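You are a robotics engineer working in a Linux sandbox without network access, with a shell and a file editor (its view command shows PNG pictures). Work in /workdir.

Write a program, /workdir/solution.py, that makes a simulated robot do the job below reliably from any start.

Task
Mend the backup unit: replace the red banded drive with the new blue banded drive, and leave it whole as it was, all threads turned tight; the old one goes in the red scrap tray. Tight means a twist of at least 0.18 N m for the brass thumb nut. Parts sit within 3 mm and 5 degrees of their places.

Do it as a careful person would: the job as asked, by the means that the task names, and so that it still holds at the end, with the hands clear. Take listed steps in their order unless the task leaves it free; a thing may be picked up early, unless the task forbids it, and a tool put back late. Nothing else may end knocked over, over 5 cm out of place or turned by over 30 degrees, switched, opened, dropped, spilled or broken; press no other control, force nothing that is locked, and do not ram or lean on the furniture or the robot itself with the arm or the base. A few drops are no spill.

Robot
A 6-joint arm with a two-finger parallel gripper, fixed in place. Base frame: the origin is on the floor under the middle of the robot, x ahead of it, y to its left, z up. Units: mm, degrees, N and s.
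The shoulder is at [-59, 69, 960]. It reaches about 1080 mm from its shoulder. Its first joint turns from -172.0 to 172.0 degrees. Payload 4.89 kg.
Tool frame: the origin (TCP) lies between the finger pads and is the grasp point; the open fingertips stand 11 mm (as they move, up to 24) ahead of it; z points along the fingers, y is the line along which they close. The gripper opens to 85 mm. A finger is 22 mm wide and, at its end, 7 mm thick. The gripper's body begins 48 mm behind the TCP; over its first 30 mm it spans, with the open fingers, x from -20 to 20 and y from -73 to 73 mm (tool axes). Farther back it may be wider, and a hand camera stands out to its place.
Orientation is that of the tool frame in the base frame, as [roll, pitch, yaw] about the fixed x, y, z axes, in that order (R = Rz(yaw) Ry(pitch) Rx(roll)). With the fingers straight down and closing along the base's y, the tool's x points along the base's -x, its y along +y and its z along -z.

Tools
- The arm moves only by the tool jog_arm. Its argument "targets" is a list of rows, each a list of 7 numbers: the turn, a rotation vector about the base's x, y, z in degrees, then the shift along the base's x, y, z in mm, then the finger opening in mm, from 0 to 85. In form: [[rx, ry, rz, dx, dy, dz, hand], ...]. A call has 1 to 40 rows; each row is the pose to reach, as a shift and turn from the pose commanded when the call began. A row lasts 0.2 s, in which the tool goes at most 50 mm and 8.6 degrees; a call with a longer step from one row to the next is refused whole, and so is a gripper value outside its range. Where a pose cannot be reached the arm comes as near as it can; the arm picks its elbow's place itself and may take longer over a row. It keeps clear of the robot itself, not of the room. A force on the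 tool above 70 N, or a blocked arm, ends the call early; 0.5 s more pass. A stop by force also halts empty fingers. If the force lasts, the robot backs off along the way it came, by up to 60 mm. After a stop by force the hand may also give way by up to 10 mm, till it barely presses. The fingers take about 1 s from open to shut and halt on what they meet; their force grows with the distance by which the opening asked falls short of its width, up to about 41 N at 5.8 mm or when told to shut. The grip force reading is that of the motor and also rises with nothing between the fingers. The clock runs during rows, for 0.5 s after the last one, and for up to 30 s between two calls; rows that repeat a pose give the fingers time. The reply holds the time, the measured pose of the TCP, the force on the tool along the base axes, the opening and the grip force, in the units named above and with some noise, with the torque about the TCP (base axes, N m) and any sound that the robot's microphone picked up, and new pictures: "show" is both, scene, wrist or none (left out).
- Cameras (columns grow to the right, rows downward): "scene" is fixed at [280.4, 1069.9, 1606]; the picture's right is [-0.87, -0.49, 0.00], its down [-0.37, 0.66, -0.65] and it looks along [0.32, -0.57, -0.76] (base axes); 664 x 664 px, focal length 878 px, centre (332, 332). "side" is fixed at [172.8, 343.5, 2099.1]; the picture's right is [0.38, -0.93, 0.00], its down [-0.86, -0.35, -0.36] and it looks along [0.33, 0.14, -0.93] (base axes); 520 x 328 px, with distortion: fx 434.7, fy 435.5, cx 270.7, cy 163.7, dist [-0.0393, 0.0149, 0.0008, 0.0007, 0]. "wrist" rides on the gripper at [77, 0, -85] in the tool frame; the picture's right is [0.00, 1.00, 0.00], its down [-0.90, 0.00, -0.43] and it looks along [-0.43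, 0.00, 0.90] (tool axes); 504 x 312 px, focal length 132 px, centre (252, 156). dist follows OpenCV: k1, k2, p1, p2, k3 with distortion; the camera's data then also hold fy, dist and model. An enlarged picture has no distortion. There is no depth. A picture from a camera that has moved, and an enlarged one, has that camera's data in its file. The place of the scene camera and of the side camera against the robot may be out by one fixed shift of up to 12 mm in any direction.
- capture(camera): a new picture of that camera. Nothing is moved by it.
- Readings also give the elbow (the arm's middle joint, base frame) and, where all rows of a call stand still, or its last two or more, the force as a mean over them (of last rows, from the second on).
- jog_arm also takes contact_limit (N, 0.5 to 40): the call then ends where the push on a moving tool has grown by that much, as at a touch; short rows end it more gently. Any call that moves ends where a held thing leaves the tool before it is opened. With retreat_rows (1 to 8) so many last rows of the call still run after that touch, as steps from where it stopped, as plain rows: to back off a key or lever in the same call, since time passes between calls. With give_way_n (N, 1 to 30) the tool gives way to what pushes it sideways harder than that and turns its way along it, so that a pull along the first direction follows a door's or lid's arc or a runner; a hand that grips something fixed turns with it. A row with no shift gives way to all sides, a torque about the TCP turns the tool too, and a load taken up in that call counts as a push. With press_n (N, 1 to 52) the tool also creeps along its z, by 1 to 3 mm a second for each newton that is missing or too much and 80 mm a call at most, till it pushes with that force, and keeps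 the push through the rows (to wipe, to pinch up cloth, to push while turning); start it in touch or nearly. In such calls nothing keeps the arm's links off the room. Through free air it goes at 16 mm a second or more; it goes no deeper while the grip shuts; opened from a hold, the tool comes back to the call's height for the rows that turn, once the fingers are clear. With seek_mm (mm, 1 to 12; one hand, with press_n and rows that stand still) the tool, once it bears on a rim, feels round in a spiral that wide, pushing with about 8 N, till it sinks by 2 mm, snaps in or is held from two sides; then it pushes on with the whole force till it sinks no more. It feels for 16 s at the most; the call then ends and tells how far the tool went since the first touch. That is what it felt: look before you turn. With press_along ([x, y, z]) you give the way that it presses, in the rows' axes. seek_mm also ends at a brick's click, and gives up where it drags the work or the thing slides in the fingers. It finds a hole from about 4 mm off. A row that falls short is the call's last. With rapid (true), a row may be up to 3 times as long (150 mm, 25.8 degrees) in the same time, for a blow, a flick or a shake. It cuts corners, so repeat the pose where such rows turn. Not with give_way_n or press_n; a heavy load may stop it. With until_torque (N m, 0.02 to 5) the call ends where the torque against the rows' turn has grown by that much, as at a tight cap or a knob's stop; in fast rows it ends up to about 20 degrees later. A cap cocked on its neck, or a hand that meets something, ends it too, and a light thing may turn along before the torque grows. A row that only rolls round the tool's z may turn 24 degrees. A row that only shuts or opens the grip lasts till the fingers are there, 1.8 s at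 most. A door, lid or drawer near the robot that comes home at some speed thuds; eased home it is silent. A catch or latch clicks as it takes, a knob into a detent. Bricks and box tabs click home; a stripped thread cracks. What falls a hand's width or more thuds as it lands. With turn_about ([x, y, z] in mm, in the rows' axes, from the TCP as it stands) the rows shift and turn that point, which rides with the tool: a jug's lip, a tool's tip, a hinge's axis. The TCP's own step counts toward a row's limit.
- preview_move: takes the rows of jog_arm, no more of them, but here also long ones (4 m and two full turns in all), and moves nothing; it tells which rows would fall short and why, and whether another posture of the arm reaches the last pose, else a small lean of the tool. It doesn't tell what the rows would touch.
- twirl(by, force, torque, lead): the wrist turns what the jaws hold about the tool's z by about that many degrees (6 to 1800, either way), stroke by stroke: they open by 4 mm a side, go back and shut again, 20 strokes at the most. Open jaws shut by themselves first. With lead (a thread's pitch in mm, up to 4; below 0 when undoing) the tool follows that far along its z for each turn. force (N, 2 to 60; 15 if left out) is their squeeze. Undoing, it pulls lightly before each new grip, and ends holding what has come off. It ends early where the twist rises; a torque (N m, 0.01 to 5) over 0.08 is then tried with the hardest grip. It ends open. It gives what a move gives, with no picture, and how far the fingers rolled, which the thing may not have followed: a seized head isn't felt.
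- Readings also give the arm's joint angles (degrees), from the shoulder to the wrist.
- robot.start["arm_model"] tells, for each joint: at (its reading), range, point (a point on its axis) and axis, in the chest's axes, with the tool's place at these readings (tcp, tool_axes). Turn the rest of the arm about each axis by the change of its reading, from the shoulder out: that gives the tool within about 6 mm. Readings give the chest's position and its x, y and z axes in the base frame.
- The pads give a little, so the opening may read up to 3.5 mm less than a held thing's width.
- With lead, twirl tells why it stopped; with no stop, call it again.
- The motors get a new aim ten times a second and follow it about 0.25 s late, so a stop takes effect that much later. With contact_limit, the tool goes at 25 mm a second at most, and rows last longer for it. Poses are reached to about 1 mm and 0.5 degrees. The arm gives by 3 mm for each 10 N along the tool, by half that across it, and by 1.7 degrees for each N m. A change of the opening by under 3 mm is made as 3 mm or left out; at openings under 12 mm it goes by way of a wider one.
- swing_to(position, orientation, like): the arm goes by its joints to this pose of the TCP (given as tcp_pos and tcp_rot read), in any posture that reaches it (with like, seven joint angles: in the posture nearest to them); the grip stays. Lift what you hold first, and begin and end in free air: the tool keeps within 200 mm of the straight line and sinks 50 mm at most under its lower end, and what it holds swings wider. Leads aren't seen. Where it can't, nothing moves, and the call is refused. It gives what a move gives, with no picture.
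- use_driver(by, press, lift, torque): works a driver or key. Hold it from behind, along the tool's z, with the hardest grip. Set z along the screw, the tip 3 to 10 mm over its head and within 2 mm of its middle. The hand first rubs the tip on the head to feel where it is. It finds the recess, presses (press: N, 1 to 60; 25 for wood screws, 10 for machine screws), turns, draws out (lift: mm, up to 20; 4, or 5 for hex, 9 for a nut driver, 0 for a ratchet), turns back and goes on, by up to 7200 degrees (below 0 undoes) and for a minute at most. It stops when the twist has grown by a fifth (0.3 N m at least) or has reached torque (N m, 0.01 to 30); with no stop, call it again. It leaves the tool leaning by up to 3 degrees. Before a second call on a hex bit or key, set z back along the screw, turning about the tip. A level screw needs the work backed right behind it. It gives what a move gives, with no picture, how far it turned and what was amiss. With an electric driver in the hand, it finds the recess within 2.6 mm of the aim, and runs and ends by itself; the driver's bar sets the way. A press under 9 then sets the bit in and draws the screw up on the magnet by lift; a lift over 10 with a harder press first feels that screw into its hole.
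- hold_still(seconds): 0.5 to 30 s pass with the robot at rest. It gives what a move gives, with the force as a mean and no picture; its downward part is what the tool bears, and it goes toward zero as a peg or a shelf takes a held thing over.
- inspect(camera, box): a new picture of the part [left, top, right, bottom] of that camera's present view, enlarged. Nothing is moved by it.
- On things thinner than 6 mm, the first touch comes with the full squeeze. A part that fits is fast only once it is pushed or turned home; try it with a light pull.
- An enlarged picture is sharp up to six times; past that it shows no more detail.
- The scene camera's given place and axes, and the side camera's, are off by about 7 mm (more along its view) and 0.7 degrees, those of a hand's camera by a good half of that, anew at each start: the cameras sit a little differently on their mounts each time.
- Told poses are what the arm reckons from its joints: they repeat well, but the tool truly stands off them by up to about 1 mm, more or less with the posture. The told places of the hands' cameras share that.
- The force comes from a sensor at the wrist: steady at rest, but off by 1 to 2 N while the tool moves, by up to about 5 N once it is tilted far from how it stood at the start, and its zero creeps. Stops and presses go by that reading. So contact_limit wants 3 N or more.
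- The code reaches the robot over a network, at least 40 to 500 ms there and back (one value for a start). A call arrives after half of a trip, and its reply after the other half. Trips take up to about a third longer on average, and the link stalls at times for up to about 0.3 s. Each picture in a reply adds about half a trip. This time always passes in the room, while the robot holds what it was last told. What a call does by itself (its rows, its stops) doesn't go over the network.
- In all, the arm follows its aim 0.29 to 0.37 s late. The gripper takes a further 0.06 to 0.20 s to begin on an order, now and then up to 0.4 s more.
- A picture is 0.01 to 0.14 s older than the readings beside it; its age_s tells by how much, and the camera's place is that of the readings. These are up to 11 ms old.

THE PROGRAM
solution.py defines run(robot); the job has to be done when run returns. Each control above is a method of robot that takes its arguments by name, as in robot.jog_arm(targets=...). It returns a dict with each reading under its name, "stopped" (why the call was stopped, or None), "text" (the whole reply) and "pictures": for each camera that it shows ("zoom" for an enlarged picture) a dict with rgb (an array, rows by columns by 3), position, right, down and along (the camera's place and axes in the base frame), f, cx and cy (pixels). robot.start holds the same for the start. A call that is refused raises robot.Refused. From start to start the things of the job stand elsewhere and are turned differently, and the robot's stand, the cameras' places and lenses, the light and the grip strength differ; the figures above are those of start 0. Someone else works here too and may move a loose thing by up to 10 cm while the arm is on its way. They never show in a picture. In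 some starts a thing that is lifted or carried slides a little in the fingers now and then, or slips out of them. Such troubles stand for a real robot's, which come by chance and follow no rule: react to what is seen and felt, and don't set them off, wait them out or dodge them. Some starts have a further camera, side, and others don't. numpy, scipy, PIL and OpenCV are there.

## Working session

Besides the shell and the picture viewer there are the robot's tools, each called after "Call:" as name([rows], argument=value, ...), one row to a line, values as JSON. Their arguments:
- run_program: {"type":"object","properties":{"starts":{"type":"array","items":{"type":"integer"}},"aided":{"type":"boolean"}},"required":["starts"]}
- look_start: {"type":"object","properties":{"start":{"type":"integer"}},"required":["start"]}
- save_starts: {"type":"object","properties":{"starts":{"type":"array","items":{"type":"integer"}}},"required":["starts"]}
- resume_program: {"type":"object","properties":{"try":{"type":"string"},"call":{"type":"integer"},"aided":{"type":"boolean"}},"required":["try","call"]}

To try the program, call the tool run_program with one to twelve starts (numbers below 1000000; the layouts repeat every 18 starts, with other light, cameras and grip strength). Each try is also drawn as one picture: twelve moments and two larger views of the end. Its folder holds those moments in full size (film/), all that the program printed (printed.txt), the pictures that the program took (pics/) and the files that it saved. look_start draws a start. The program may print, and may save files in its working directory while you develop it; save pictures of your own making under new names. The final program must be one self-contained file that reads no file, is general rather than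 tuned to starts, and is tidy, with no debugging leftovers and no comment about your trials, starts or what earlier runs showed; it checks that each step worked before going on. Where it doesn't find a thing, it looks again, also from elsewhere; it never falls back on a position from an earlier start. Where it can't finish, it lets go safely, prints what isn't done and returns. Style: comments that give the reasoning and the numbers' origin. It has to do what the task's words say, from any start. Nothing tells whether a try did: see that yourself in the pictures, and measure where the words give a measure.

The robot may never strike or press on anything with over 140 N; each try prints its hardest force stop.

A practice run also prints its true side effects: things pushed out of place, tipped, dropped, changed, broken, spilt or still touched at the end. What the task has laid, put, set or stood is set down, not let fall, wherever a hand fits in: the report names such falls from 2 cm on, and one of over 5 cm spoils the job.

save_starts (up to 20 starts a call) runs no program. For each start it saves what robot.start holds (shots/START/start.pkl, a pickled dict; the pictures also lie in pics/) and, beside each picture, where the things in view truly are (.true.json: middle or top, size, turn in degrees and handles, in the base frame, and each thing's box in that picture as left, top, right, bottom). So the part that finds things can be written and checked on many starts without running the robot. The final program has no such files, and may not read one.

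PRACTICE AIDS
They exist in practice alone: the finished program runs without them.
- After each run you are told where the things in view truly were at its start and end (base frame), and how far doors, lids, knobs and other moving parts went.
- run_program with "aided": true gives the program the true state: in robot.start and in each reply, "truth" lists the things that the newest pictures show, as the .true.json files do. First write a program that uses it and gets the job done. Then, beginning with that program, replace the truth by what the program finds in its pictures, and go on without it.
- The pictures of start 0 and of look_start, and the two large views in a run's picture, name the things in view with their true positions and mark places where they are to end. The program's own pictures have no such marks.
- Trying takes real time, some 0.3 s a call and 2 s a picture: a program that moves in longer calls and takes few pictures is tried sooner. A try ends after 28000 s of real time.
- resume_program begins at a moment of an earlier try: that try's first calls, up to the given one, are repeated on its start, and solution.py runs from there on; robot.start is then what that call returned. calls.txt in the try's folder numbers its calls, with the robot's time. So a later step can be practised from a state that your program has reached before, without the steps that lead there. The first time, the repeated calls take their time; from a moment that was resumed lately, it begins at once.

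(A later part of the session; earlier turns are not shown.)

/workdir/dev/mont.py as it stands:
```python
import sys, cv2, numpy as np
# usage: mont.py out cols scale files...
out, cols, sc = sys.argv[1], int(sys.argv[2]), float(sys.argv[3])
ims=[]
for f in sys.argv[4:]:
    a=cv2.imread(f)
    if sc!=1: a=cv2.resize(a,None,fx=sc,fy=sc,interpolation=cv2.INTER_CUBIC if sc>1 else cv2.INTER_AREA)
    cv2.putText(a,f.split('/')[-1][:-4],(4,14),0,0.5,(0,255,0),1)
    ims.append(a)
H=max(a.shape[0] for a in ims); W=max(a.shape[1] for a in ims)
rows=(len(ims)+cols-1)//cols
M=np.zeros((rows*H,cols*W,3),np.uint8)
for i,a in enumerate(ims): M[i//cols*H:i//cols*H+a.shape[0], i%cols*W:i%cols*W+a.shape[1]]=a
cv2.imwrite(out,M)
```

```bash
cd /workdir; cat > dev/base.py <<'EOF'
import numpy as np, cv2, json, pickle
from scipy.spatial.transform import Rotation as Rot
UP = np.array([0., 0., 1.])
def rmat(rpy): return Rot.from_euler('xyz', rpy, degrees=True).as_matrix()
def rz(d): return Rot.from_euler('z', d, degrees=True).as_matrix()
def hand(az, lean=0.):
    """camera side towards azimuth az; lean>0 tips the fingers towards the camera side (camera on top)"""
    return rz(az) @ Rot.from_euler('y', -lean, degrees=True).as_matrix() @ np.diag([1., -1., -1.])
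def sb(o, tag=''):
    print(tag, 't',o['t'], 'p',o['tcp_pos'],'r',o['tcp_rot'],'F',o.get('mean force',o['ft_force']),'M',o['ft_torque'],'w',o['grip_width'],'gf',o['grip_force'],'el',o['joint angles'][3],'j6',o['joint angles'][6], (o['stopped'] or '')[:70], {k:v for k,v in o.items() if k not in STD and not k.startswith('stopped') and not k.startswith('joints allow')} or '')
STD = {'stopped','t','tcp_pos','tcp_rot','mean force','ft_force','ft_torque','grip_width','grip_force','joint angles','elbow','chest position','chest axes','pictures','text','truth','arm_model'}
def tr(o, key=''):
    for t in o.get('truth', []):
        if key in t['name'] and 'centre' in t and 'size' in t: print('   ', t['name'], t['centre'], t['size'], t['yaw'], t['tilt'], t['foot_top_z'])
def stretch(p, R):
    z = R[:, 2]; w = p - 242*z - [60, 0, 960]
    q = np.arctan2(w[1], w[0]) - np.arcsin(134/np.hypot(*w[:2]))
    v = np.array([-np.sin(q), np.cos(q), 0]); a = np.cross(z, v); a /= np.linalg.norm(a)
    return np.linalg.norm(w - 134*v - 100*a)
class Arm:
    def __init__(s, robot):
        s.r = robot; s.take(robot.start); s.g = min(85., robot.start['grip_width'])
    def take(s, o):
        s.o = o; s.p = np.array(o['tcp_pos'], float); s.R = rmat(o['tcp_rot']); s.w = o['grip_width']
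        s.F = np.array(o.get('mean force', o['ft_force'])); s.M = np.array(o['ft_torque']); s.j = o['joint angles']
        return o
    def jog(s, rows, **kw):
        rows = [[float(v) for v in r] for r in rows]
        s.g = rows[-1][6]
        return s.take(s.r.jog_arm(targets=rows, **kw))
    def rel(s, d=(0,0,0), rv=(0,0,0), g=None, step=45., rstep=8., hold=0, **kw):
        d = np.array(d, float); rv = np.array(rv, float); g = s.g if g is None else g
        n = int(max(1, np.ceil(np.linalg.norm(d)/step), np.ceil(np.linalg.norm(rv)/rstep)))
        rows = [[*(rv*k/n), *(d*k/n), g] for k in range(1, n+1)]
        return s.jog(rows + [rows[-1]]*hold, **kw)
    def go(s, p=None, R=None, **kw):
        d = np.zeros(3) if p is None else np.array(p, float) - s.p
        rv = np.zeros(3) if R is None else Rot.from_matrix(R @ s.R.T).as_rotvec(degrees=True)
        return s.rel(d, rv, **kw)
    def grip(s, g): return s.jog([[0,0,0,0,0,0,g]])
    def roll_to(s, j6):
        d = j6 - s.j[6]
        if abs(d) > 1: return s.rel(rv=s.R[:,2]*d, rstep=22)
    def face(s, az):
        # roll so that the camera side faces azimuth az
        s.roll_to((s.j[0] + 180 - az + 180) % 360 - 180)
    def zoom(s, pt, k=6):
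        pc = np.array([77,0,-85.]); d = s.R.T @ (np.array(pt) - s.p) - pc
        x, y, z = d[1], d @ [-0.903,0,-0.4295], d @ [-0.4295,0,0.903]
        u, v = 252+131.5*x/z, 156+131.5*y/z; w, h = 252/k, 156/k
        u = np.clip(u, w, 504-w); v = np.clip(v, h, 312-h)
        return s.r.inspect(camera='wrist', box=[int(round(t)) for t in (u-w, v-h, u+w, v+h)])
EOF
cat > dev/ex1.py <<'EOF'
def turn_rows(a, axis_pt, deg, dz, g, leaned):
    n = int(np.ceil(abs(deg)/(8.4 if leaned else 23.)))
    rows=[]
    for k in range(1,n+1):
        d = (rz(deg*k/n)-np.eye(3)) @ (a.p-axis_pt) if leaned else np.zeros(3)
        rows.append([0,0,deg*k/n,d[0],d[1],dz*k/n,g])
    return rows
def undo(a, n, park):
    G = np.array([n[0], n[1], 886.])
    leaned = stretch(G+[0,0,45], hand(0)) > 810
    az0 = np.degrees(np.arctan2(n[1], n[0]-60)) + 180 - 8
    if leaned:
        lean=-20; half = max(h for h in range(20,100,5) if all(stretch(G+[0,0,20]-16*hand(az0+s*h,lean)[:,2], hand(az0+s*h,lean))<810 for s in (-1,1)))
        print('leaned', half)
        a.face(az0); R=hand(az0,lean); a.go(G+[0,0,45]-16*R[:,2], R, g=40)
        R=hand(az0-half,lean); a.go(G+[0,0,20]-16*R[:,2], R); sb(a.o,'above')
        a.go(G-16*R[:,2], R, step=10); a.go(G-16*R[:,2], R); span=2*half
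    else:
        a.go(G+[0,0,45], g=40); a.roll_to(165); R=hand(a.j[0]+180-a.j[6]); a.go(G+[0,0,13], R, step=10); a.go(G+[0,0,13], R); span=330
    sb(a.o,'at nut'); tot=0
    for i in range(30):
        g = 0 if i==0 else 20
        rows=[[0,0,0,0,0,0,g]]+turn_rows(a,G,span,span/360,g,leaned); tot+=span
        if tot>2000:
            l=list(rows[-1]); l[5]+=2; rows+= [l]*4
        z0=a.p[2]; a.jog(rows); sb(a.o,'undo %d'%tot)
        if tot>2000:
            if a.p[2]-z0>span/360+1.2: break
            a.rel([0,0,-2])
        a.jog([[0,0,0,0,0,0,36]]+turn_rows(a,G,-span,0,36,leaned))
    a.rel([0,0,12],step=6); sb(a.o,'lifted')
    if leaned:
        R=hand(az0,lean); a.go(G+[0,0,22]-16*R[:,2], R)
    else: a.face(180); R=hand(180)
    tr(a.zoom(a.p+10*a.R[:,2]),'nut')
    a.rel([-100,0,0]); k=16 if leaned else 13
    a.go(np.array([*park,765.])-k*R[:,2], R)
    a.rel([0,0,-20],step=2,contact_limit=4); sb(a.o,'down')
    a.grip(44); a.rel([0,0,60]); tr(a.zoom([*park,750]),'nut')
    a.go([*park,940], hand(180))
def run(robot):
    a = Arm(robot)
    T = {t['name']:t for t in robot.start['truth']}
    c = np.array(T['silver unit lid']['centre']); c[2]=0
    a.go(c+[-100,-60,1020], hand(180))
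    undo(a, c+[0,62,0], c[:2]+[-130,130])
    undo(a, c+[0,-62,0], c[:2]+[-130,-130])
    a.face(270); a.go(c+[0,0,940], hand(270), g=40); a.zoom(c+[0,0,880],3)
    a.go(c+[0,0,900],step=10); a.grip(0); sb(a.o,'lid')
    a.rel([0,0,70],step=8,hold=3); sb(a.o,'lid up'); tr(a.zoom(c+[0,0,950],2),'lid')
    a.rel([-170,0,0],step=20); a.go(c+[-170,0,830],step=20); a.rel([0,0,-25],step=2,contact_limit=5); sb(a.o,'lid down')
    a.grip(40); a.rel([0,0,130]); 
    a.go(c+[0,0,940], hand(270)); o=a.zoom(c+[0,0,860],3); tr(o)
    robot.capture(camera='wrist')
    a.zoom(c+[0,-62,870]); a.zoom(c+[0,62,870])
    a.face(180); a.go(c+[-30,0,920], hand(180)); a.zoom(c+[0,0,860],3); a.zoom(c+[0,-50,850]);a.zoom(c+[0,0,850])
EOF
cat dev/base.py dev/ex1.py > solution.py
```

```text
(no output)
```

Call:
run_program(starts=[4,11,15,3], aided=true)

```text
start 4: the program ran to its end; ended at 283 s after 96 calls; force stops 1, the hardest at 70 N; side effects: none; picture: runs/006_start4/film.png
truly, at the start (base frame, mm): silver unit lid middle [565.0, 704.0, 859.0], turned -90.0 degrees; blue banded drive middle [565.0, 874.0, 800.0], turned -90.0 degrees; brass thumb nut middle [565.0, 766.0, 883.0], turned -90.0 degrees; brass thumb nut middle [565.0, 642.0, 883.0], turned -90.0 degrees; red scrap tray top [565.0, 499.0, 754.0], turned 90.0 degrees
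truly, at the end (base frame, mm): silver unit lid middle [598.0, 671.0, 866.0], turned -114.0 degrees; blue banded drive middle [565.0, 874.0, 800.0], turned -90.0 degrees; brass thumb nut middle [622.0, 729.0, 891.0], turned 100.0 degrees; brass thumb nut middle [572.0, 616.0, 896.0], turned -172.0 degrees; red scrap tray top [564.0, 496.0, 754.0], turned 89.0 degrees; backup unit middle [597.0, 666.0, 825.0], turned -114.0 degrees; repair parts board middle [620.0, 704.0, 760.0], turned -90.0 degrees; red scrap tray middle [564.0, 496.0, 763.0], turned -91.0 degrees; backup unit leaflet middle [899.0, 722.0, 873.0], turned -85.0 degrees
80 t 231.5 p [559.5, 651.1, 912.0] r [-179.6, 0.4, 17.9] F [-0.1, 0.0, 0.4] M [0.01, -0.02, -0.01] w 20.0 gf 0.1 el 51.4 j6 -154.9  {'stops so far': '1, the hardest at 70 N'}
undo 2310 t 241.4 p [559.8, 651.1, 915.0] r [-179.5, 0.4, 17.7] F [-0.12, -0.12, 0.25] M [0.04, -0.07, 0.01] w 20.0 gf 0.0 el 51.2 j6 -154.8  {'stops so far': '1, the hardest at 70 N'}
lifted t 242.6 p [559.7, 651.2, 926.7] r [-179.5, 0.4, 17.7] F [0.0, -0.2, -0.5] M [0.04, 0.0, -0.01] w 20.0 gf 0.0 el 50.1 j6 -154.8  {'stops so far': '1, the hardest at 70 N'}
    brass thumb nut [622.0, 729.0, 891.0] [26.0, 26.0, 20.0] 100.0 6 [879.0, 902.0]
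    brass thumb nut [572.0, 616.0, 896.0] [26.0, 26.0, 20.0] -173.0 6 [885.0, 908.0]
down t 251.2 p [434.9, 573.5, 764.3] r [-180.0, -0.1, 179.9] F [0.0, 0.0, 0.5] M [0.0, -0.01, 0.0] w 20.0 gf 0.0 el 90.8 j6 45.6 stopped in row 9: the force on the tool changed by as much as was aske {'stops so far': '1, the hardest at 70 N'}
    brass thumb nut [622.0, 729.0, 891.0] [26.0, 26.0, 20.0] 100.0 6 [879.0, 902.0]
    brass thumb nut [572.0, 616.0, 896.0] [26.0, 26.0, 20.0] -173.0 6 [885.0, 908.0]
lid t 263.2 p [564.2, 703.9, 902.4] r [-179.8, 0.0, -90.3] F [-0.6, 0.2, 2.97] M [0.02, 0.0, -0.02] w 0.0 gf 32.7 el 35.8 j6 -44.2  {'stops so far': '1, the hardest at 70 N'}
lid up t 264.4 p [564.1, 703.9, 920.6] r [-179.7, 0.0, -90.3] F [-0.1, 0.4, -0.4] M [-0.05, -0.03, -0.01] w 0.0 gf 33.2 el 33.9 j6 -44.2 stopped in row 3: the held thing left the tool; the commanded pose is  {'stops so far': '1, the hardest at 70 N'}
    silver unit lid [598.0, 671.0, 866.0] [160.0, 96.0, 68.0] -114.0 6 [823.0, 909.0]
lid down t 272.7 p [395.4, 703.8, 805.5] r [-179.8, -0.1, -90.3] F [0.4, 0.0, 0.4] M [0.01, 0.05, 0.0] w 0.0 gf 33.3 el 68.9 j6 -35.0  {'stops so far': '1, the hardest at 70 N'}
    silver unit lid [598.0, 671.0, 866.0] [160.0, 96.0, 68.0] -114.0 6 [823.0, 909.0]
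    blue banded drive [565.0, 874.0, 800.0] [10.0, 70.0, 100.0] -90.0 0 [750.0, 850.0]
    brass thumb nut [622.0, 729.0, 891.0] [26.0, 26.0, 20.0] 100.0 6 [879.0, 902.0]
    brass thumb nut [572.0, 616.0, 896.0] [26.0, 26.0, 20.0] -172.0 6 [885.0, 908.0]
    backup unit [597.0, 666.0, 825.0] [160.0, 96.0, 135.0] -114.0 6 [749.0, 901.0]
    repair parts board [620.0, 704.0, 760.0] [600.0, 250.0, 40.0] -90.0 0 [740.0, 780.0]
    red scrap tray [564.0, 496.0, 763.0] [144.0, 116.0, 26.0] -91.0 0 [750.0, 776.0]
    backup unit leaflet [899.0, 722.0, 873.0] [420.0, 193.0, 265.0] -85.0 0 [740.0, 1005.0]

start 11: the program ran to its end; ended at 185 s after 77 calls; force stops 0; side effects: none; picture: runs/006_start11/film.png
truly, at the start (base frame, mm): silver unit lid middle [565.0, 554.0, 859.0], turned -90.0 degrees; blue banded drive middle [565.0, 724.0, 800.0], turned -90.0 degrees; brass thumb nut middle [565.0, 616.0, 883.0], turned -90.0 degrees; brass thumb nut middle [565.0, 492.0, 883.0], turned -90.0 degrees; red scrap tray top [565.0, 349.0, 754.0], turned 90.0 degrees; teal staff t-shirt middle [761.0, 116.0, 796.0], its own corners (two of the hem, then the upper outer ends) [[672.0, 142.0, 746.0], [721.0, 124.0, 745.0], [664.0, 57.0, 759.0], [693.0, 67.0, 745.0]], the middle of its top edge [799.0, 119.0, 840.0], 10% lying open; red scrap tray middle [565.0, 349.0, 763.0], turned -90.0 degrees; white washing tub middle [762.0, 117.0, 780.0], turned -90.0 degrees; white plug middle [452.0, -4.0, 744.0], turned 0.0 degrees; mini computer middle [595.0, -89.0, 770.0], turned -90.0 degrees
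truly, at the end (base frame, mm): yellow clamp bar middle [565.0, 554.0, 865.0], turned -90.0 degrees; silver unit lid middle [395.0, 554.0, 774.0], turned -90.0 degrees; blue banded drive middle [565.0, 586.0, 810.0], turned -90.0 degrees; blue banded drive middle [565.0, 724.0, 800.0], turned -90.0 degrees; blue banded drive middle [565.0, 522.0, 810.0], turned -90.0 degrees; brass thumb nut middle [434.0, 685.0, 750.0], turned -147.0 degrees; brass thumb nut middle [435.0, 424.0, 750.0], turned -137.0 degrees; red banded drive middle [565.0, 554.0, 810.0], turned -90.0 degrees; red scrap tray top [565.0, 349.0, 754.0], turned 90.0 degrees; backup unit middle [565.0, 554.0, 817.0], turned -90.0 degrees; repair parts board middle [620.0, 554.0, 760.0], turned -90.0 degrees; red scrap tray middle [565.0, 349.0, 763.0], turned -90.0 degrees; backup unit leaflet middle [890.0, 587.0, 873.0], turned -85.0 degrees
 1.4] M [0.11, -0.15, -0.03] w 25.3 gf 27.0 el 80.8 j6 -164.7  
undo 2310 t 144.2 p [564.9, 492.2, 907.3] r [179.8, 0.2, 18.1] F [-0.44, -0.1, -0.33] M [-0.04, -0.08, 0.0] w 25.3 gf 24.5 el 80.7 j6 -164.8  
lifted t 145.3 p [565.0, 492.0, 919.5] r [179.9, 0.2, 18.1] F [-0.5, -0.7, 0.0] M [0.07, -0.09, 0.0] w 25.3 gf 25.0 el 79.9 j6 -164.8  
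    brass thumb nut [434.0, 685.0, 750.0] [26.0, 26.0, 20.0] -147.0 0 [740.0, 760.0]
    brass thumb nut [565.0, 492.0, 903.0] [26.0, 26.0, 20.0] -137.0 0 [893.0, 914.0]
down t 153.7 p [435.1, 424.0, 765.8] r [-179.8, 0.1, 179.7] F [-0.4, -0.3, 0.8] M [0.05, -0.08, 0.02] w 25.3 gf 24.9 el 112.8 j6 35.1 stopped in row 9: the force on the tool changed by as much as was aske 
    brass thumb nut [434.0, 685.0, 750.0] [26.0, 26.0, 20.0] -147.0 0 [740.0, 760.0]
    brass thumb nut [435.0, 424.0, 750.0] [26.0, 26.0, 20.0] -137.0 0 [740.0, 760.0]
lid t 165.0 p [565.1, 554.5, 900.0] r [179.8, -0.3, -90.2] F [-0.86, -0.27, 1.05] M [0.0, -0.12, 0.02] w 14.1 gf 42.1 el 71.1 j6 -52.4  
lid up t 168.2 p [564.8, 554.4, 969.8] r [179.9, -0.3, -90.2] F [-0.18, -0.61, -1.31] M [0.06, -0.02, -0.01] w 14.1 gf 41.9 el 65.6 j6 -52.4  
    silver unit lid [565.0, 554.0, 928.0] [160.0, 96.0, 68.0] -90.0 0 [894.0, 962.0]
lid down t 175.8 p [395.0, 554.5, 815.4] r [179.9, -0.3, -90.1] F [-0.5, 0.0, -0.3] M [0.11, -0.13, 0.02] w 14.1 gf 41.8 el 96.6 j6 -42.9 stopped in row 10: the force on the tool changed by as much as was ask 
    yellow clamp bar [565.0, 554.0, 865.0] [144.0, 18.0, 10.0] -90.0 0 [860.0, 870.0]
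    silver unit lid [395.0, 554.0, 774.0] [160.0, 96.0, 68.0] -90.0 0 [740.0, 808.0]
    blue banded drive [565.0, 586.0, 810.0] [10.0, 70.0, 100.0] -90.0 0 [760.0, 860.0]
    blue banded drive [565.0, 724.0, 800.0] [10.0, 70.0, 100.0] -90.0 0 [750.0, 850.0]
    blue banded drive [565.0, 522.0, 810.0] [10.0, 70.0, 100.0] -90.0 0 [760.0, 860.0]
    brass thumb nut [434.0, 685.0, 750.0] [26.0, 26.0, 20.0] -147.0 0 [740.0, 760.0]
    brass thumb nut [435.0, 424.0, 750.0] [26.0, 26.0, 20.0] -137.0 0 [740.0, 760.0]
    red banded drive [565.0, 554.0, 810.0] [10.0, 70.0, 100.0] -90.0 0 [760.0, 860.0]
    backup unit [565.0, 554.0, 817.0] [160.0, 96.0, 135.0] -90.0 0 [750.0, 885.0]
    repair parts board [620.0, 554.0, 760.0] [600.0, 250.0, 40.0] -90.0 0 [740.0, 780.0]
    red scrap tray [565.0, 349.0, 763.0] [144.0, 116.0, 26.0] -90.0 0 [750.0, 776.0]
    backup unit leaflet [890.0, 587.0, 873.0] [420.0, 193.0, 265.0] -85.0 0 [740.0, 1005.0]

start 15: the program ran to its end; ended at 298 s after 100 calls; force stops 0; side effects: none; picture: runs/006_start15/film.png
truly, at the start (base frame, mm): silver unit lid middle [615.0, 654.0, 859.0], turned -90.0 degrees; blue banded drive middle [615.0, 824.0, 800.0], turned -90.0 degrees; brass thumb nut middle [615.0, 716.0, 883.0], turned -90.0 degrees; brass thumb nut middle [615.0, 592.0, 883.0], turned -90.0 degrees; red scrap tray top [615.0, 449.0, 754.0], turned 90.0 degrees
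truly, at the end (base frame, mm): yellow clamp bar middle [615.0, 654.0, 865.0], turned -90.0 degrees; silver unit lid middle [446.0, 654.0, 774.0], turned -90.0 degrees; blue banded drive middle [616.0, 686.0, 810.0], turned -90.0 degrees; blue banded drive middle [615.0, 824.0, 800.0], turned -90.0 degrees; blue banded drive middle [616.0, 622.0, 810.0], turned -90.0 degrees; brass thumb nut middle [472.0, 771.0, 750.0], turned 73.0 degrees; brass thumb nut middle [491.0, 524.0, 752.0], turned -124.0 degrees; red banded drive middle [616.0, 654.0, 810.0], turned -90.0 degrees; red scrap tray top [615.0, 449.0, 754.0], turned 90.0 degrees; backup unit middle [616.0, 654.0, 817.0], turned -90.0 degrees; repair parts board middle [670.0, 654.0, 760.0], turned -90.0 degrees; red scrap tray middle [615.0, 449.0, 763.0], turned -90.0 degrees; backup unit leaflet middle [962.0, 703.0, 873.0], turned -88.0 degrees
] F [0.3, -0.5, 0.4] M [0.08, 0.05, -0.03] w 25.5 gf 21.5 el 55.3 j6 -164.9  
undo 2310 t 258.0 p [615.3, 591.9, 906.7] r [180.0, -0.1, 22.4] F [0.24, -0.31, -0.46] M [0.0, 0.02, -0.02] w 25.5 gf 21.7 el 55.0 j6 -165.1  
lifted t 259.2 p [615.3, 591.8, 918.6] r [180.0, -0.1, 22.4] F [0.2, 0.6, -1.3] M [0.01, 0.07, -0.02] w 25.5 gf 0.8 el 54.0 j6 -165.1  
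    brass thumb nut [472.0, 771.0, 750.0] [26.0, 26.0, 20.0] 73.0 0 [740.0, 760.0]
    brass thumb nut [615.0, 592.0, 891.0] [26.0, 26.0, 20.0] -137.0 1 [881.0, 902.0]
down t 266.6 p [484.9, 524.1, 778.3] r [-179.9, 0.1, 179.9] F [0.5, 0.3, 0.8] M [-0.01, 0.04, 0.0] w 25.3 gf 20.0 el 92.7 j6 39.7 stopped in row 3: the force on the tool changed by as much as was aske 
    brass thumb nut [472.0, 771.0, 750.0] [26.0, 26.0, 20.0] 73.0 0 [740.0, 760.0]
    brass thumb nut [491.0, 524.0, 752.0] [26.0, 26.0, 20.0] -124.0 47 [732.0, 773.0]
lid t 277.7 p [614.3, 654.1, 900.4] r [179.9, -0.2, -90.0] F [0.33, -0.33, 0.35] M [0.01, 0.05, 0.03] w 14.0 gf 36.9 el 39.1 j6 -49.3  
lid up t 280.9 p [614.6, 654.3, 969.8] r [179.9, -0.2, -90.0] F [0.05, -0.27, -1.49] M [0.03, 0.01, -0.01] w 14.0 gf 36.9 el 29.9 j6 -49.3  
    silver unit lid [615.0, 654.0, 928.0] [160.0, 96.0, 68.0] -90.0 0 [894.0, 962.0]
lid down t 288.8 p [445.9, 654.3, 815.7] r [179.9, -0.2, -90.0] F [0.1, -0.5, 0.6] M [0.12, 0.0, 0.01] w 14.0 gf 36.7 el 73.3 j6 -40.7 stopped in row 11: the force on the tool changed by as much as was ask 
    yellow clamp bar [615.0, 654.0, 865.0] [144.0, 18.0, 10.0] -90.0 0 [860.0, 870.0]
    silver unit lid [446.0, 654.0, 774.0] [160.0, 96.0, 68.0] -90.0 0 [740.0, 808.0]
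    blue banded drive [616.0, 686.0, 810.0] [10.0, 70.0, 100.0] -90.0 0 [760.0, 860.0]
    blue banded drive [615.0, 824.0, 800.0] [10.0, 70.0, 100.0] -90.0 0 [750.0, 850.0]
    blue banded drive [616.0, 622.0, 810.0] [10.0, 70.0, 100.0] -90.0 0 [760.0, 860.0]
    brass thumb nut [472.0, 771.0, 750.0] [26.0, 26.0, 20.0] 73.0 0 [740.0, 760.0]
    brass thumb nut [491.0, 524.0, 752.0] [26.0, 26.0, 20.0] -124.0 47 [732.0, 773.0]
    red banded drive [616.0, 654.0, 810.0] [10.0, 70.0, 100.0] -90.0 0 [760.0, 860.0]
    backup unit [616.0, 654.0, 817.0] [160.0, 96.0, 135.0] -90.0 0 [750.0, 885.0]
    repair parts board [670.0, 654.0, 760.0] [600.0, 250.0, 40.0] -90.0 0 [740.0, 780.0]
    red scrap tray [615.0, 449.0, 763.0] [144.0, 116.0, 26.0] -90.0 0 [750.0, 776.0]
    backup unit leaflet [962.0, 703.0, 873.0] [420.0, 193.0, 265.0] -88.0 0 [740.0, 1005.0]

start 3: the program ran to its end; ended at 187 s after 77 calls; force stops 0; side effects: none; picture: runs/006_start3/film.png
truly, at the start (base frame, mm): silver unit lid middle [515.0, 604.0, 859.0], turned -90.0 degrees; blue banded drive middle [515.0, 774.0, 800.0], turned -90.0 degrees; brass thumb nut middle [515.0, 666.0, 883.0], turned -90.0 degrees; brass thumb nut middle [515.0, 542.0, 883.0], turned -90.0 degrees; red scrap tray top [515.0, 399.0, 754.0], turned 90.0 degrees
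truly, at the end (base frame, mm): yellow clamp bar middle [515.0, 604.0, 865.0], turned -90.0 degrees; silver unit lid middle [345.0, 604.0, 774.0], turned -90.0 degrees; blue banded drive middle [515.0, 636.0, 810.0], turned -90.0 degrees; blue banded drive middle [515.0, 774.0, 800.0], turned -90.0 degrees; blue banded drive middle [515.0, 572.0, 810.0], turned -90.0 degrees; brass thumb nut middle [384.0, 733.0, 750.0], turned -152.0 degrees; brass thumb nut middle [385.0, 475.0, 750.0], turned -143.0 degrees; red banded drive middle [515.0, 604.0, 810.0], turned -90.0 degrees; red scrap tray top [515.0, 399.0, 754.0], turned 90.0 degrees; backup unit middle [515.0, 604.0, 817.0], turned -90.0 degrees; repair parts board middle [570.0, 604.0, 760.0], turned -90.0 degrees; red scrap tray middle [515.0, 399.0, 763.0], turned -90.0 degrees; backup unit leaflet middle [846.0, 511.0, 873.0], turned -92.0 degrees
1, -0.1, 0.0] M [-0.03, 0.01, -0.01] w 25.5 gf 22.4 el 81.0 j6 -165.1  
undo 2310 t 145.6 p [514.6, 542.0, 906.4] r [179.8, -0.2, 24.0] F [-0.07, -0.08, -0.48] M [0.01, 0.01, 0.01] w 25.5 gf 22.2 el 80.7 j6 -164.8  
lifted t 146.8 p [514.6, 542.2, 919.3] r [179.8, -0.3, 24.0] F [-0.3, 0.0, -0.8] M [0.0, -0.04, 0.01] w 25.5 gf 22.6 el 79.8 j6 -164.8  
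    brass thumb nut [384.0, 733.0, 750.0] [26.0, 26.0, 20.0] -152.0 0 [740.0, 760.0]
    brass thumb nut [515.0, 542.0, 904.0] [26.0, 26.0, 20.0] -143.0 1 [893.0, 914.0]
down t 155.1 p [384.7, 474.6, 765.3] r [179.7, -0.2, -179.8] F [0.0, 0.3, 0.4] M [-0.03, -0.02, 0.02] w 25.5 gf 22.3 el 111.4 j6 41.8 stopped in row 9: the force on the tool changed by as much as was aske 
    brass thumb nut [384.0, 733.0, 750.0] [26.0, 26.0, 20.0] -152.0 0 [740.0, 760.0]
    brass thumb nut [385.0, 475.0, 750.0] [26.0, 26.0, 20.0] -143.0 0 [740.0, 760.0]
lid t 166.1 p [514.8, 604.0, 900.3] r [179.9, 0.1, -90.2] F [0.15, 0.08, 0.89] M [-0.07, 0.05, 0.01] w 14.0 gf 37.7 el 70.0 j6 -47.1  
lid up t 169.3 p [514.8, 604.0, 970.2] r [179.9, 0.1, -90.2] F [-0.17, 0.01, -1.46] M [-0.01, 0.0, 0.0] w 14.0 gf 37.7 el 64.4 j6 -47.1  
    silver unit lid [515.0, 604.0, 928.0] [160.0, 96.0, 68.0] -90.0 0 [894.0, 962.0]
lid down t 177.1 p [345.2, 604.1, 815.7] r [179.8, 0.1, -90.1] F [-0.2, -0.2, 0.3] M [0.11, 0.0, 0.03] w 14.0 gf 38.0 el 92.9 j6 -36.8 stopped in row 10: the force on the tool changed by as much as was ask 
    yellow clamp bar [515.0, 604.0, 865.0] [144.0, 18.0, 10.0] -90.0 0 [860.0, 870.0]
    silver unit lid [345.0, 604.0, 774.0] [160.0, 96.0, 68.0] -90.0 0 [740.0, 808.0]
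    blue banded drive [515.0, 636.0, 810.0] [10.0, 70.0, 100.0] -90.0 0 [760.0, 860.0]
    blue banded drive [515.0, 774.0, 800.0] [10.0, 70.0, 100.0] -90.0 0 [750.0, 850.0]
    blue banded drive [515.0, 572.0, 810.0] [10.0, 70.0, 100.0] -90.0 0 [760.0, 860.0]
    brass thumb nut [384.0, 733.0, 750.0] [26.0, 26.0, 20.0] -152.0 0 [740.0, 760.0]
    brass thumb nut [385.0, 475.0, 750.0] [26.0, 26.0, 20.0] -143.0 0 [740.0, 760.0]
    red banded drive [515.0, 604.0, 810.0] [10.0, 70.0, 100.0] -90.0 0 [760.0, 860.0]
    backup unit [515.0, 604.0, 817.0] [160.0, 96.0, 135.0] -90.0 0 [750.0, 885.0]
    repair parts board [570.0, 604.0, 760.0] [600.0, 250.0, 40.0] -90.0 0 [740.0, 780.0]
    red scrap tray [515.0, 399.0, 763.0] [144.0, 116.0, 26.0] -90.0 0 [750.0, 776.0]
    backup unit leaflet [846.0, 511.0, 873.0] [420.0, 193.0, 265.0] -92.0 0 [740.0, 1005.0]
```

```bash
ls /workdir/runs
```

```text
002_start9
003_start9
004_start9
005_start9
006_start11
006_start15
006_start3
006_start4
```

```bash
cd /workdir; grep -v '^    ' runs/006_start4/printed.txt | cut -c1-175 | head -30; echo; grep -v '^    ' runs/006_start15/printed.txt | cut -c1-175 | head -24
```

```text
leaned 65
above t 8.6 p [560.0, 768.0, 921.3] r [179.8, 20.0, 163.4] F [1.1, 0.2, -0.3] M [0.0, 0.13, -0.02] w 40.4 gf 0.1 el 19.1 j6 68.8  
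at nut t 11.1 p [560.0, 767.9, 900.9] r [-179.4, 20.1, 164.3] F [1.7, -0.3, -0.5] M [0.05, 0.2, 0.01] w 40.4 gf 0.0 el 21.0 j6 68.1  
undo 130 t 15.8 p [567.1, 761.2, 901.4] r [-179.5, 20.3, -65.6] F [-2.3, 4.2, 1.3] M [-0.15, -0.23, -0.1] w 25.2 gf 42.9 el 35.9 j6 -70.2  
undo 260 t 25.3 p [566.7, 761.4, 901.0] r [-179.9, 20.3, -66.2] F [-1.9, 4.1, 1.1] M [-0.04, -0.15, -0.09] w 26.0 gf 26.0 el 35.6 j6 -69.7  
undo 390 t 34.7 p [566.4, 762.4, 901.6] r [-179.5, 20.0, -65.7] F [-3.8, -2.6, 0.9] M [-0.13, -0.16, -0.06] w 25.6 gf 25.9 el 35.2 j6 -70.0  
undo 520 t 43.8 p [566.0, 763.2, 902.5] r [-179.7, 19.9, -65.9] F [-1.3, -0.1, 0.6] M [-0.14, -0.17, -0.04] w 25.2 gf 24.6 el 34.7 j6 -69.8  
undo 650 t 53.1 p [566.0, 763.3, 902.5] r [-179.8, 20.3, -66.0] F [-3.7, 2.8, 0.5] M [-0.11, -0.2, -0.08] w 25.6 gf 25.9 el 34.8 j6 -69.7  
undo 780 t 62.3 p [565.8, 764.1, 903.0] r [-179.7, 20.3, -65.9] F [-3.6, 2.2, 0.5] M [-0.06, -0.19, -0.1] w 25.6 gf 25.3 el 34.8 j6 -69.8  
undo 910 t 71.4 p [565.4, 765.0, 903.1] r [-179.8, 20.2, -66.2] F [-3.0, -0.6, 0.5] M [-0.07, -0.17, -0.06] w 25.2 gf 24.5 el 34.5 j6 -69.5  
undo 1040 t 81.1 p [564.9, 765.8, 903.8] r [-179.7, 20.2, -66.0] F [-1.8, 0.2, 0.9] M [-0.21, -0.07, -0.08] w 25.6 gf 25.4 el 34.4 j6 -69.5  
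undo 1170 t 90.4 p [565.0, 766.4, 904.5] r [-179.8, 20.0, -66.1] F [-1.5, -3.2, 0.4] M [-0.15, -0.2, -0.07] w 25.6 gf 26.0 el 33.7 j6 -69.4  
undo 1300 t 100.1 p [565.0, 766.2, 904.5] r [-179.7, 20.3, -66.2] F [-1.7, -0.1, 0.4] M [-0.12, -0.13, -0.05] w 25.2 gf 25.5 el 34.3 j6 -69.3  
undo 1430 t 109.7 p [564.7, 766.9, 904.9] r [-179.8, 20.1, -66.0] F [-2.7, -1.9, 0.6] M [-0.12, -0.17, -0.06] w 25.6 gf 26.4 el 33.6 j6 -69.4  
undo 1560 t 119.2 p [564.1, 767.7, 905.7] r [-179.5, 20.2, -65.7] F [2.3, 2.2, 1.1] M [-0.17, -0.14, -0.04] w 25.6 gf 25.2 el 34.0 j6 -69.6  
undo 1690 t 128.4 p [564.3, 768.0, 906.1] r [-179.8, 20.2, -66.2] F [-2.8, -1.1, 0.8] M [-0.12, -0.18, -0.05] w 25.2 gf 25.2 el 33.5 j6 -69.2  
undo 1820 t 137.5 p [563.7, 768.5, 906.1] r [-179.6, 20.3, -65.9] F [-2.6, 2.8, 0.5] M [-0.05, -0.14, -0.05] w 25.6 gf 24.9 el 33.7 j6 -69.4  
undo 1950 t 146.9 p [563.6, 769.7, 906.6] r [-179.8, 20.3, -66.0] F [-3.0, -0.7, 0.6] M [-0.08, -0.13, -0.04] w 25.6 gf 25.1 el 32.9 j6 -69.3  
undo 2080 t 157.3 p [563.3, 770.3, 907.8] r [-179.8, 20.2, -65.9] F [-4.46, -2.15, 0.2] M [-0.16, -0.13, -0.06] w 25.2 gf 24.4 el 32.5 j6 -69.4  
lifted t 158.6 p [564.2, 769.5, 909.4] r [179.8, 19.9, -66.1] F [-0.9, -3.9, -17.0] M [-0.08, -0.19, -0.05] w 25.2 gf 25.5 el 31.7 j6 -69.4  
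down t 167.2 p [431.1, 829.9, 766.6] r [-179.9, 20.0, -131.5] F [0.2, 1.2, 0.4] M [-0.11, -0.01, -0.02] w 18.4 gf 0.0 el 54.8 j6 9.3 stopped in row 9: the force on the tool ch
at nut t 182.5 p [565.7, 643.3, 902.7] r [-179.8, 0.1, 57.7] F [0.0, -0.7, 5.1] M [0.02, 0.03, 0.03] w 50.4 gf 0.7 el 52.9 j6 164.6 stopped in row 1: the force on the tool pas
undo 330 t 190.9 p [562.1, 652.7, 905.2] r [-179.9, 1.6, -76.5] F [1.3, 11.5, -0.6] M [0.26, -0.04, -0.1] w 28.0 gf 29.1 el 52.9 j6 -60.8 stopped in row 12: the held thing lef
undo 660 t 197.5 p [557.8, 652.5, 907.8] r [-179.7, 0.5, 138.0] F [-1.2, -1.2, -0.3] M [0.06, 0.0, -0.01] w 20.0 gf 0.5 el 51.4 j6 85.4 stopped in row 6: the held thing left t
undo 990 t 204.4 p [559.0, 650.6, 909.8] r [-179.7, 0.6, 17.7] F [-2.0, -0.7, 1.5] M [0.01, 0.0, -0.07] w 20.4 gf 0.3 el 51.5 j6 -154.8  {'stops so far': '1, the hardest at 70
undo 1320 t 213.6 p [560.1, 651.1, 909.8] r [-179.5, 0.7, 17.6] F [-0.4, -0.2, 0.4] M [0.03, -0.07, 0.0] w 20.4 gf 0.0 el 51.3 j6 -154.8  {'stops so far': '1, the hardest at 7
undo 1650 t 222.5 p [559.8, 650.6, 910.8] r [-179.6, 0.6, 17.9] F [0.2, -0.3, 0.2] M [0.06, 0.02, -0.02] w 20.0 gf 0.0 el 51.3 j6 -155.0  {'stops so far': '1, the hardest at 7
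undo 1980 t 231.5 p [559.5, 651.1, 912.0] r [-179.6, 0.4, 17.9] F [-0.1, 0.0, 0.4] M [0.01, -0.02, -0.01] w 20.0 gf 0.1 el 51.4 j6 -154.9  {'stops so far': '1, the hardest at 
undo 2310 t 241.4 p [559.8, 651.1, 915.0] r [-179.5, 0.4, 17.7] F [-0.12, -0.12, 0.25] M [0.04, -0.07, 0.01] w 20.0 gf 0.0 el 51.2 j6 -154.8  {'stops so far': '1, the hardest 
lifted t 242.6 p [559.7, 651.2, 926.7] r [-179.5, 0.4, 17.7] F [0.0, -0.2, -0.5] M [0.04, 0.0, -0.01] w 20.0 gf 0.0 el 50.1 j6 -154.8  {'stops so far': '1, the hardest at 70 N

leaned 70
above t 10.6 p [610.6, 718.7, 921.9] r [179.9, 20.1, 154.4] F [-0.6, -0.7, -0.2] M [0.1, -0.03, 0.07] w 40.5 gf 0.1 el 21.7 j6 73.8  
at nut t 13.0 p [610.4, 718.7, 900.9] r [180.0, 20.2, 154.0] F [-0.5, -0.7, -0.4] M [0.09, -0.04, 0.08] w 40.5 gf 0.2 el 24.3 j6 74.3  
undo 140 t 17.9 p [616.8, 711.4, 901.7] r [-179.7, 20.2, -65.8] F [2.8, 4.9, -0.5] M [-0.17, 0.04, -0.06] w 26.0 gf 36.6 el 37.8 j6 -75.0  
undo 280 t 27.7 p [616.7, 711.9, 902.0] r [179.9, 19.7, -66.0] F [-4.2, -1.6, -0.3] M [-0.11, -0.08, -0.02] w 25.3 gf 21.9 el 36.6 j6 -74.9  
undo 420 t 37.7 p [615.8, 714.0, 902.2] r [-179.7, 20.2, -65.6] F [0.2, 5.4, -0.3] M [-0.08, -0.08, -0.07] w 25.5 gf 21.4 el 37.2 j6 -75.1  
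undo 560 t 47.7 p [615.2, 715.4, 902.4] r [-179.9, 20.0, -65.6] F [-3.2, 2.1, 0.0] M [-0.14, -0.03, -0.03] w 25.5 gf 21.0 el 36.1 j6 -75.0  
undo 700 t 57.1 p [614.6, 716.5, 903.1] r [-179.8, 20.2, -65.5] F [-0.2, 3.1, -0.2] M [-0.15, 0.05, -0.04] w 25.3 gf 21.1 el 36.4 j6 -75.1  
undo 840 t 66.4 p [614.4, 717.2, 903.3] r [-179.7, 20.0, -65.7] F [-1.0, 1.2, -0.2] M [-0.07, -0.04, -0.04] w 25.5 gf 21.4 el 36.3 j6 -74.7  
undo 980 t 76.0 p [614.2, 717.6, 904.1] r [-179.8, 20.0, -65.6] F [-4.1, 0.4, 0.3] M [-0.06, -0.02, -0.06] w 25.5 gf 22.3 el 35.8 j6 -74.8  
undo 1120 t 85.9 p [613.8, 718.0, 904.5] r [-179.7, 19.9, -65.6] F [0.8, 3.6, -0.4] M [0.03, -0.06, -0.05] w 25.3 gf 21.5 el 35.9 j6 -74.7  
undo 1260 t 95.5 p [613.8, 718.8, 904.3] r [-179.9, 20.1, -65.6] F [-0.4, 3.3, 0.4] M [-0.06, -0.04, -0.04] w 25.5 gf 20.5 el 35.5 j6 -74.8  
undo 1400 t 104.8 p [613.6, 719.0, 905.5] r [-180.0, 20.1, -65.5] F [-2.1, 0.4, 2.8] M [-0.09, -0.02, -0.05] w 25.5 gf 22.0 el 35.0 j6 -74.9  
undo 1540 t 114.5 p [613.4, 719.4, 905.5] r [-179.9, 20.1, -65.5] F [-2.3, 0.0, 0.0] M [0.0, -0.03, -0.06] w 25.3 gf 21.1 el 35.2 j6 -74.8  
undo 1680 t 124.2 p [613.0, 720.4, 905.8] r [-179.9, 19.8, -65.8] F [-6.0, -2.3, 0.7] M [-0.07, -0.04, -0.06] w 25.5 gf 21.5 el 34.8 j6 -74.4  
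undo 1820 t 135.1 p [612.8, 721.4, 906.6] r [179.9, 20.3, -65.7] F [-2.6, 1.4, -0.2] M [-0.07, 0.22, -0.05] w 25.5 gf 21.0 el 34.5 j6 -74.6  
undo 1960 t 144.7 p [612.1, 722.7, 906.6] r [179.9, 20.0, -65.6] F [-5.6, -2.2, 0.0] M [-0.02, 0.0, -0.09] w 24.8 gf 17.8 el 33.9 j6 -74.5  
undo 2100 t 155.5 p [610.9, 724.1, 906.5] r [-179.6, 19.8, -65.3] F [2.36, 4.76, -3.05] M [0.04, -0.18, -0.02] w 25.3 gf 20.5 el 34.5 j6 -74.5  
undo 2240 t 166.6 p [611.0, 725.9, 908.2] r [-180.0, 20.1, -66.0] F [-3.46, 1.28, -0.81] M [-0.06, 0.06, -0.05] w 23.9 gf 17.5 el 33.6 j6 -73.9  
undo 2380 t 179.1 p [609.6, 727.8, 909.4] r [180.0, 20.0, -65.8] F [-2.05, 1.91, -1.0] M [-0.06, 0.06, -0.03] w 22.8 gf 18.5 el 33.1 j6 -73.9  
lifted t 180.3 p [610.0, 727.3, 921.3] r [-179.9, 19.9, -65.8] F [0.3, 0.2, -0.7] M [-0.02, 0.0, -0.03] w 22.8 gf 17.5 el 31.9 j6 -73.8  
down t 188.4 p [481.3, 780.1, 768.5] r [179.9, 20.0, -135.9] F [-0.1, -0.1, -1.2] M [0.06, -0.06, 0.03] w 22.8 gf 17.3 el 61.4 j6 9.1 stopped in row 8: the force on the tool c
at nut t 200.3 p [615.4, 592.3, 898.9] r [-179.8, -0.4, 52.6] F [0.3, -0.2, 0.1] M [0.02, 0.02, 0.0] w 40.5 gf 0.0 el 55.8 j6 164.6  
undo 330 t 204.8 p [615.4, 592.2, 899.8] r [-179.9, -0.4, 22.5] F [0.3, -0.3, 0.1] M [0.04, -0.02, -0.03] w 25.5 gf 36.7 el 55.9 j6 -165.2  
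```

```bash
cd /workdir; ls runs/006_start11/pics | grep png | tr '\n' ' '; python3 dev/mont.py dev/b.png 3 1 $(ls runs/006_start11/pics/*_zoom.png | tail -9)
```

```text
000_scene.png 000_side.png 000_wrist.png 029_zoom.png 037_zoom.png 066_zoom.png 073_zoom.png 077_zoom.png 082_zoom.png 090_zoom.png 091_wrist.png 092_zoom.png 093_zoom.png 097_zoom.png 098_zoom.png 099_zoom.png 
```

View /workdir/dev/b.png

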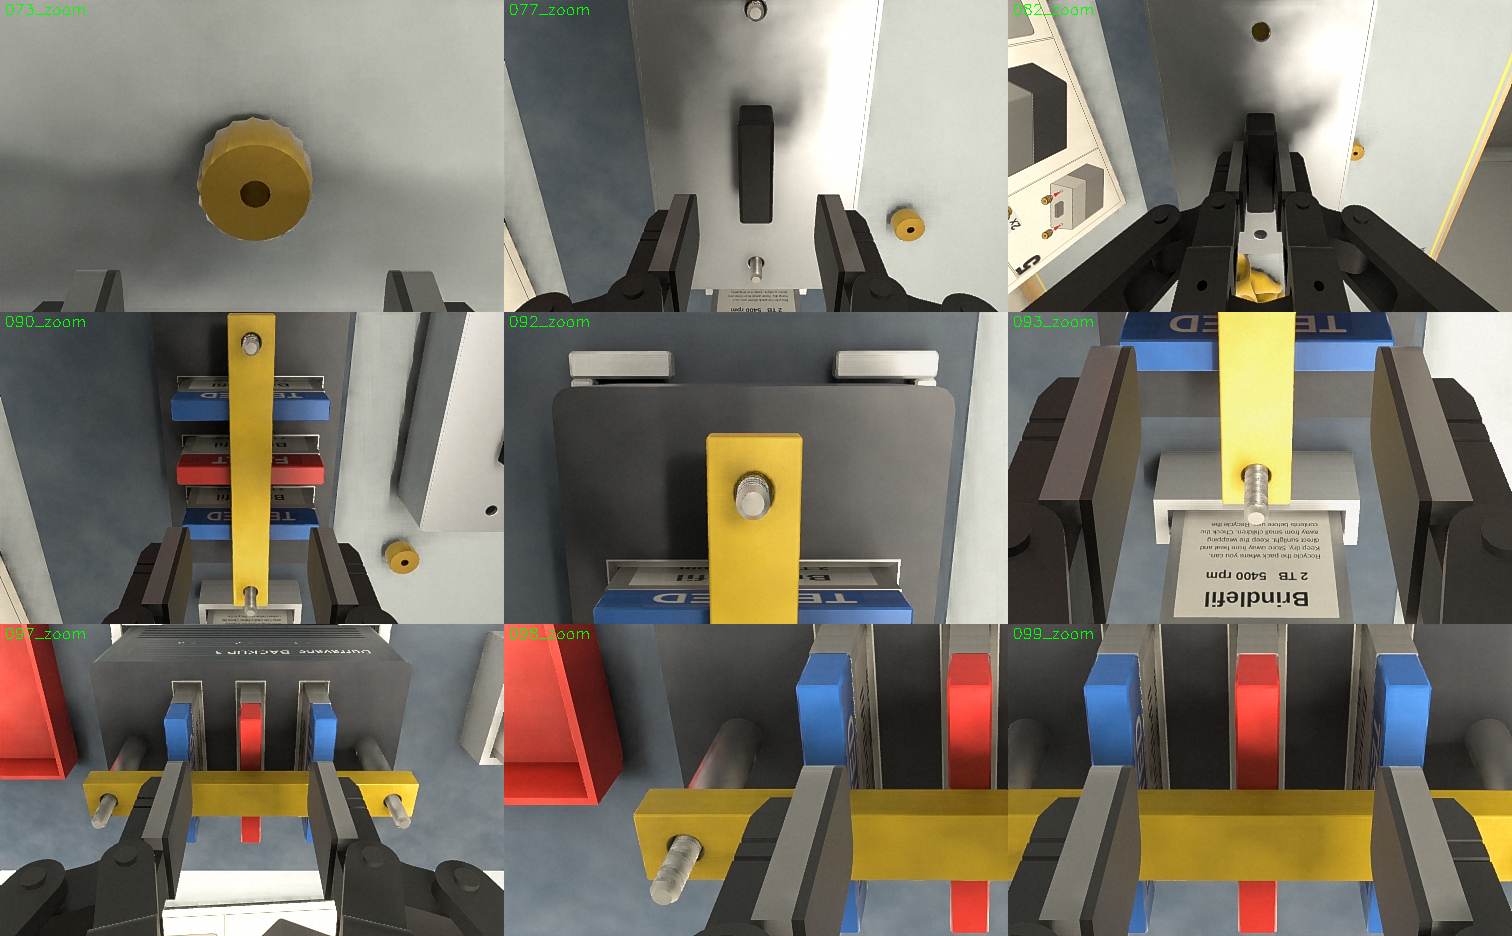

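```bash
cd /workdir; python3 dev/mont.py dev/b.png 2 1 $(ls runs/006_start15/pics/*_zoom.png | head -4); grep -v '^    ' runs/006_start11/printed.txt | cut -c1-150 | head -10
```

```text
at nut t 9.1 p [565.7, 615.4, 899.2] r [179.9, 0.2, 56.2] F [-0.4, -0.3, 0.3] M [0.03, -0.07, 0.0] w 39.6 gf 0.1 el 59.4 j6 164.8  
undo 330 t 13.6 p [565.2, 615.6, 900.2] r [179.8, -0.2, 26.1] F [-0.8, -0.2, 0.7] M [-0.01, -0.09, -0.02] w 25.5 gf 41.7 el 59.8 j6 -165.1  
undo 660 t 22.5 p [565.2, 615.7, 901.1] r [-179.9, -0.1, 25.8] F [-0.8, -0.8, 1.1] M [0.09, -0.12, -0.03] w 25.5 gf 34.3 el 59.8 j6 -164.9  
undo 990 t 31.3 p [565.2, 615.6, 901.8] r [-179.9, 0.0, 25.9] F [-0.1, 0.2, 0.9] M [-0.06, -0.01, -0.03] w 26.0 gf 31.9 el 59.6 j6 -165.0  
undo 1320 t 39.8 p [565.1, 615.9, 902.8] r [-179.9, -0.1, 25.8] F [-0.5, -0.1, 0.0] M [-0.02, -0.06, -0.04] w 26.0 gf 32.6 el 59.7 j6 -164.9  
undo 1650 t 48.5 p [565.0, 615.7, 903.6] r [-179.8, -0.1, 26.0] F [-0.2, 0.1, 0.3] M [-0.05, -0.02, -0.04] w 25.5 gf 32.1 el 59.6 j6 -165.1  
undo 1980 t 57.4 p [565.2, 615.7, 904.8] r [-180.0, -0.1, 25.9] F [-0.5, -1.5, 0.6] M [0.15, -0.07, -0.03] w 26.0 gf 32.8 el 59.5 j6 -164.9  
undo 2310 t 66.7 p [565.5, 615.6, 907.2] r [179.7, 0.0, 25.8] F [-0.49, -0.38, -0.57] M [0.04, -0.07, 0.0] w 26.0 gf 32.1 el 59.0 j6 -164.8  
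lifted t 67.8 p [565.5, 615.5, 919.4] r [179.8, -0.1, 25.8] F [0.2, -1.1, 0.0] M [0.14, 0.02, -0.01] w 26.0 gf 32.3 el 58.1 j6 -164.8  
down t 76.1 p [434.8, 684.5, 766.1] r [-179.8, 0.0, 179.9] F [-0.1, -0.4, 0.7] M [0.07, -0.04, 0.02] w 26.0 gf 32.2 el 69.5 j6 51.5 stopped in row 9: 
```

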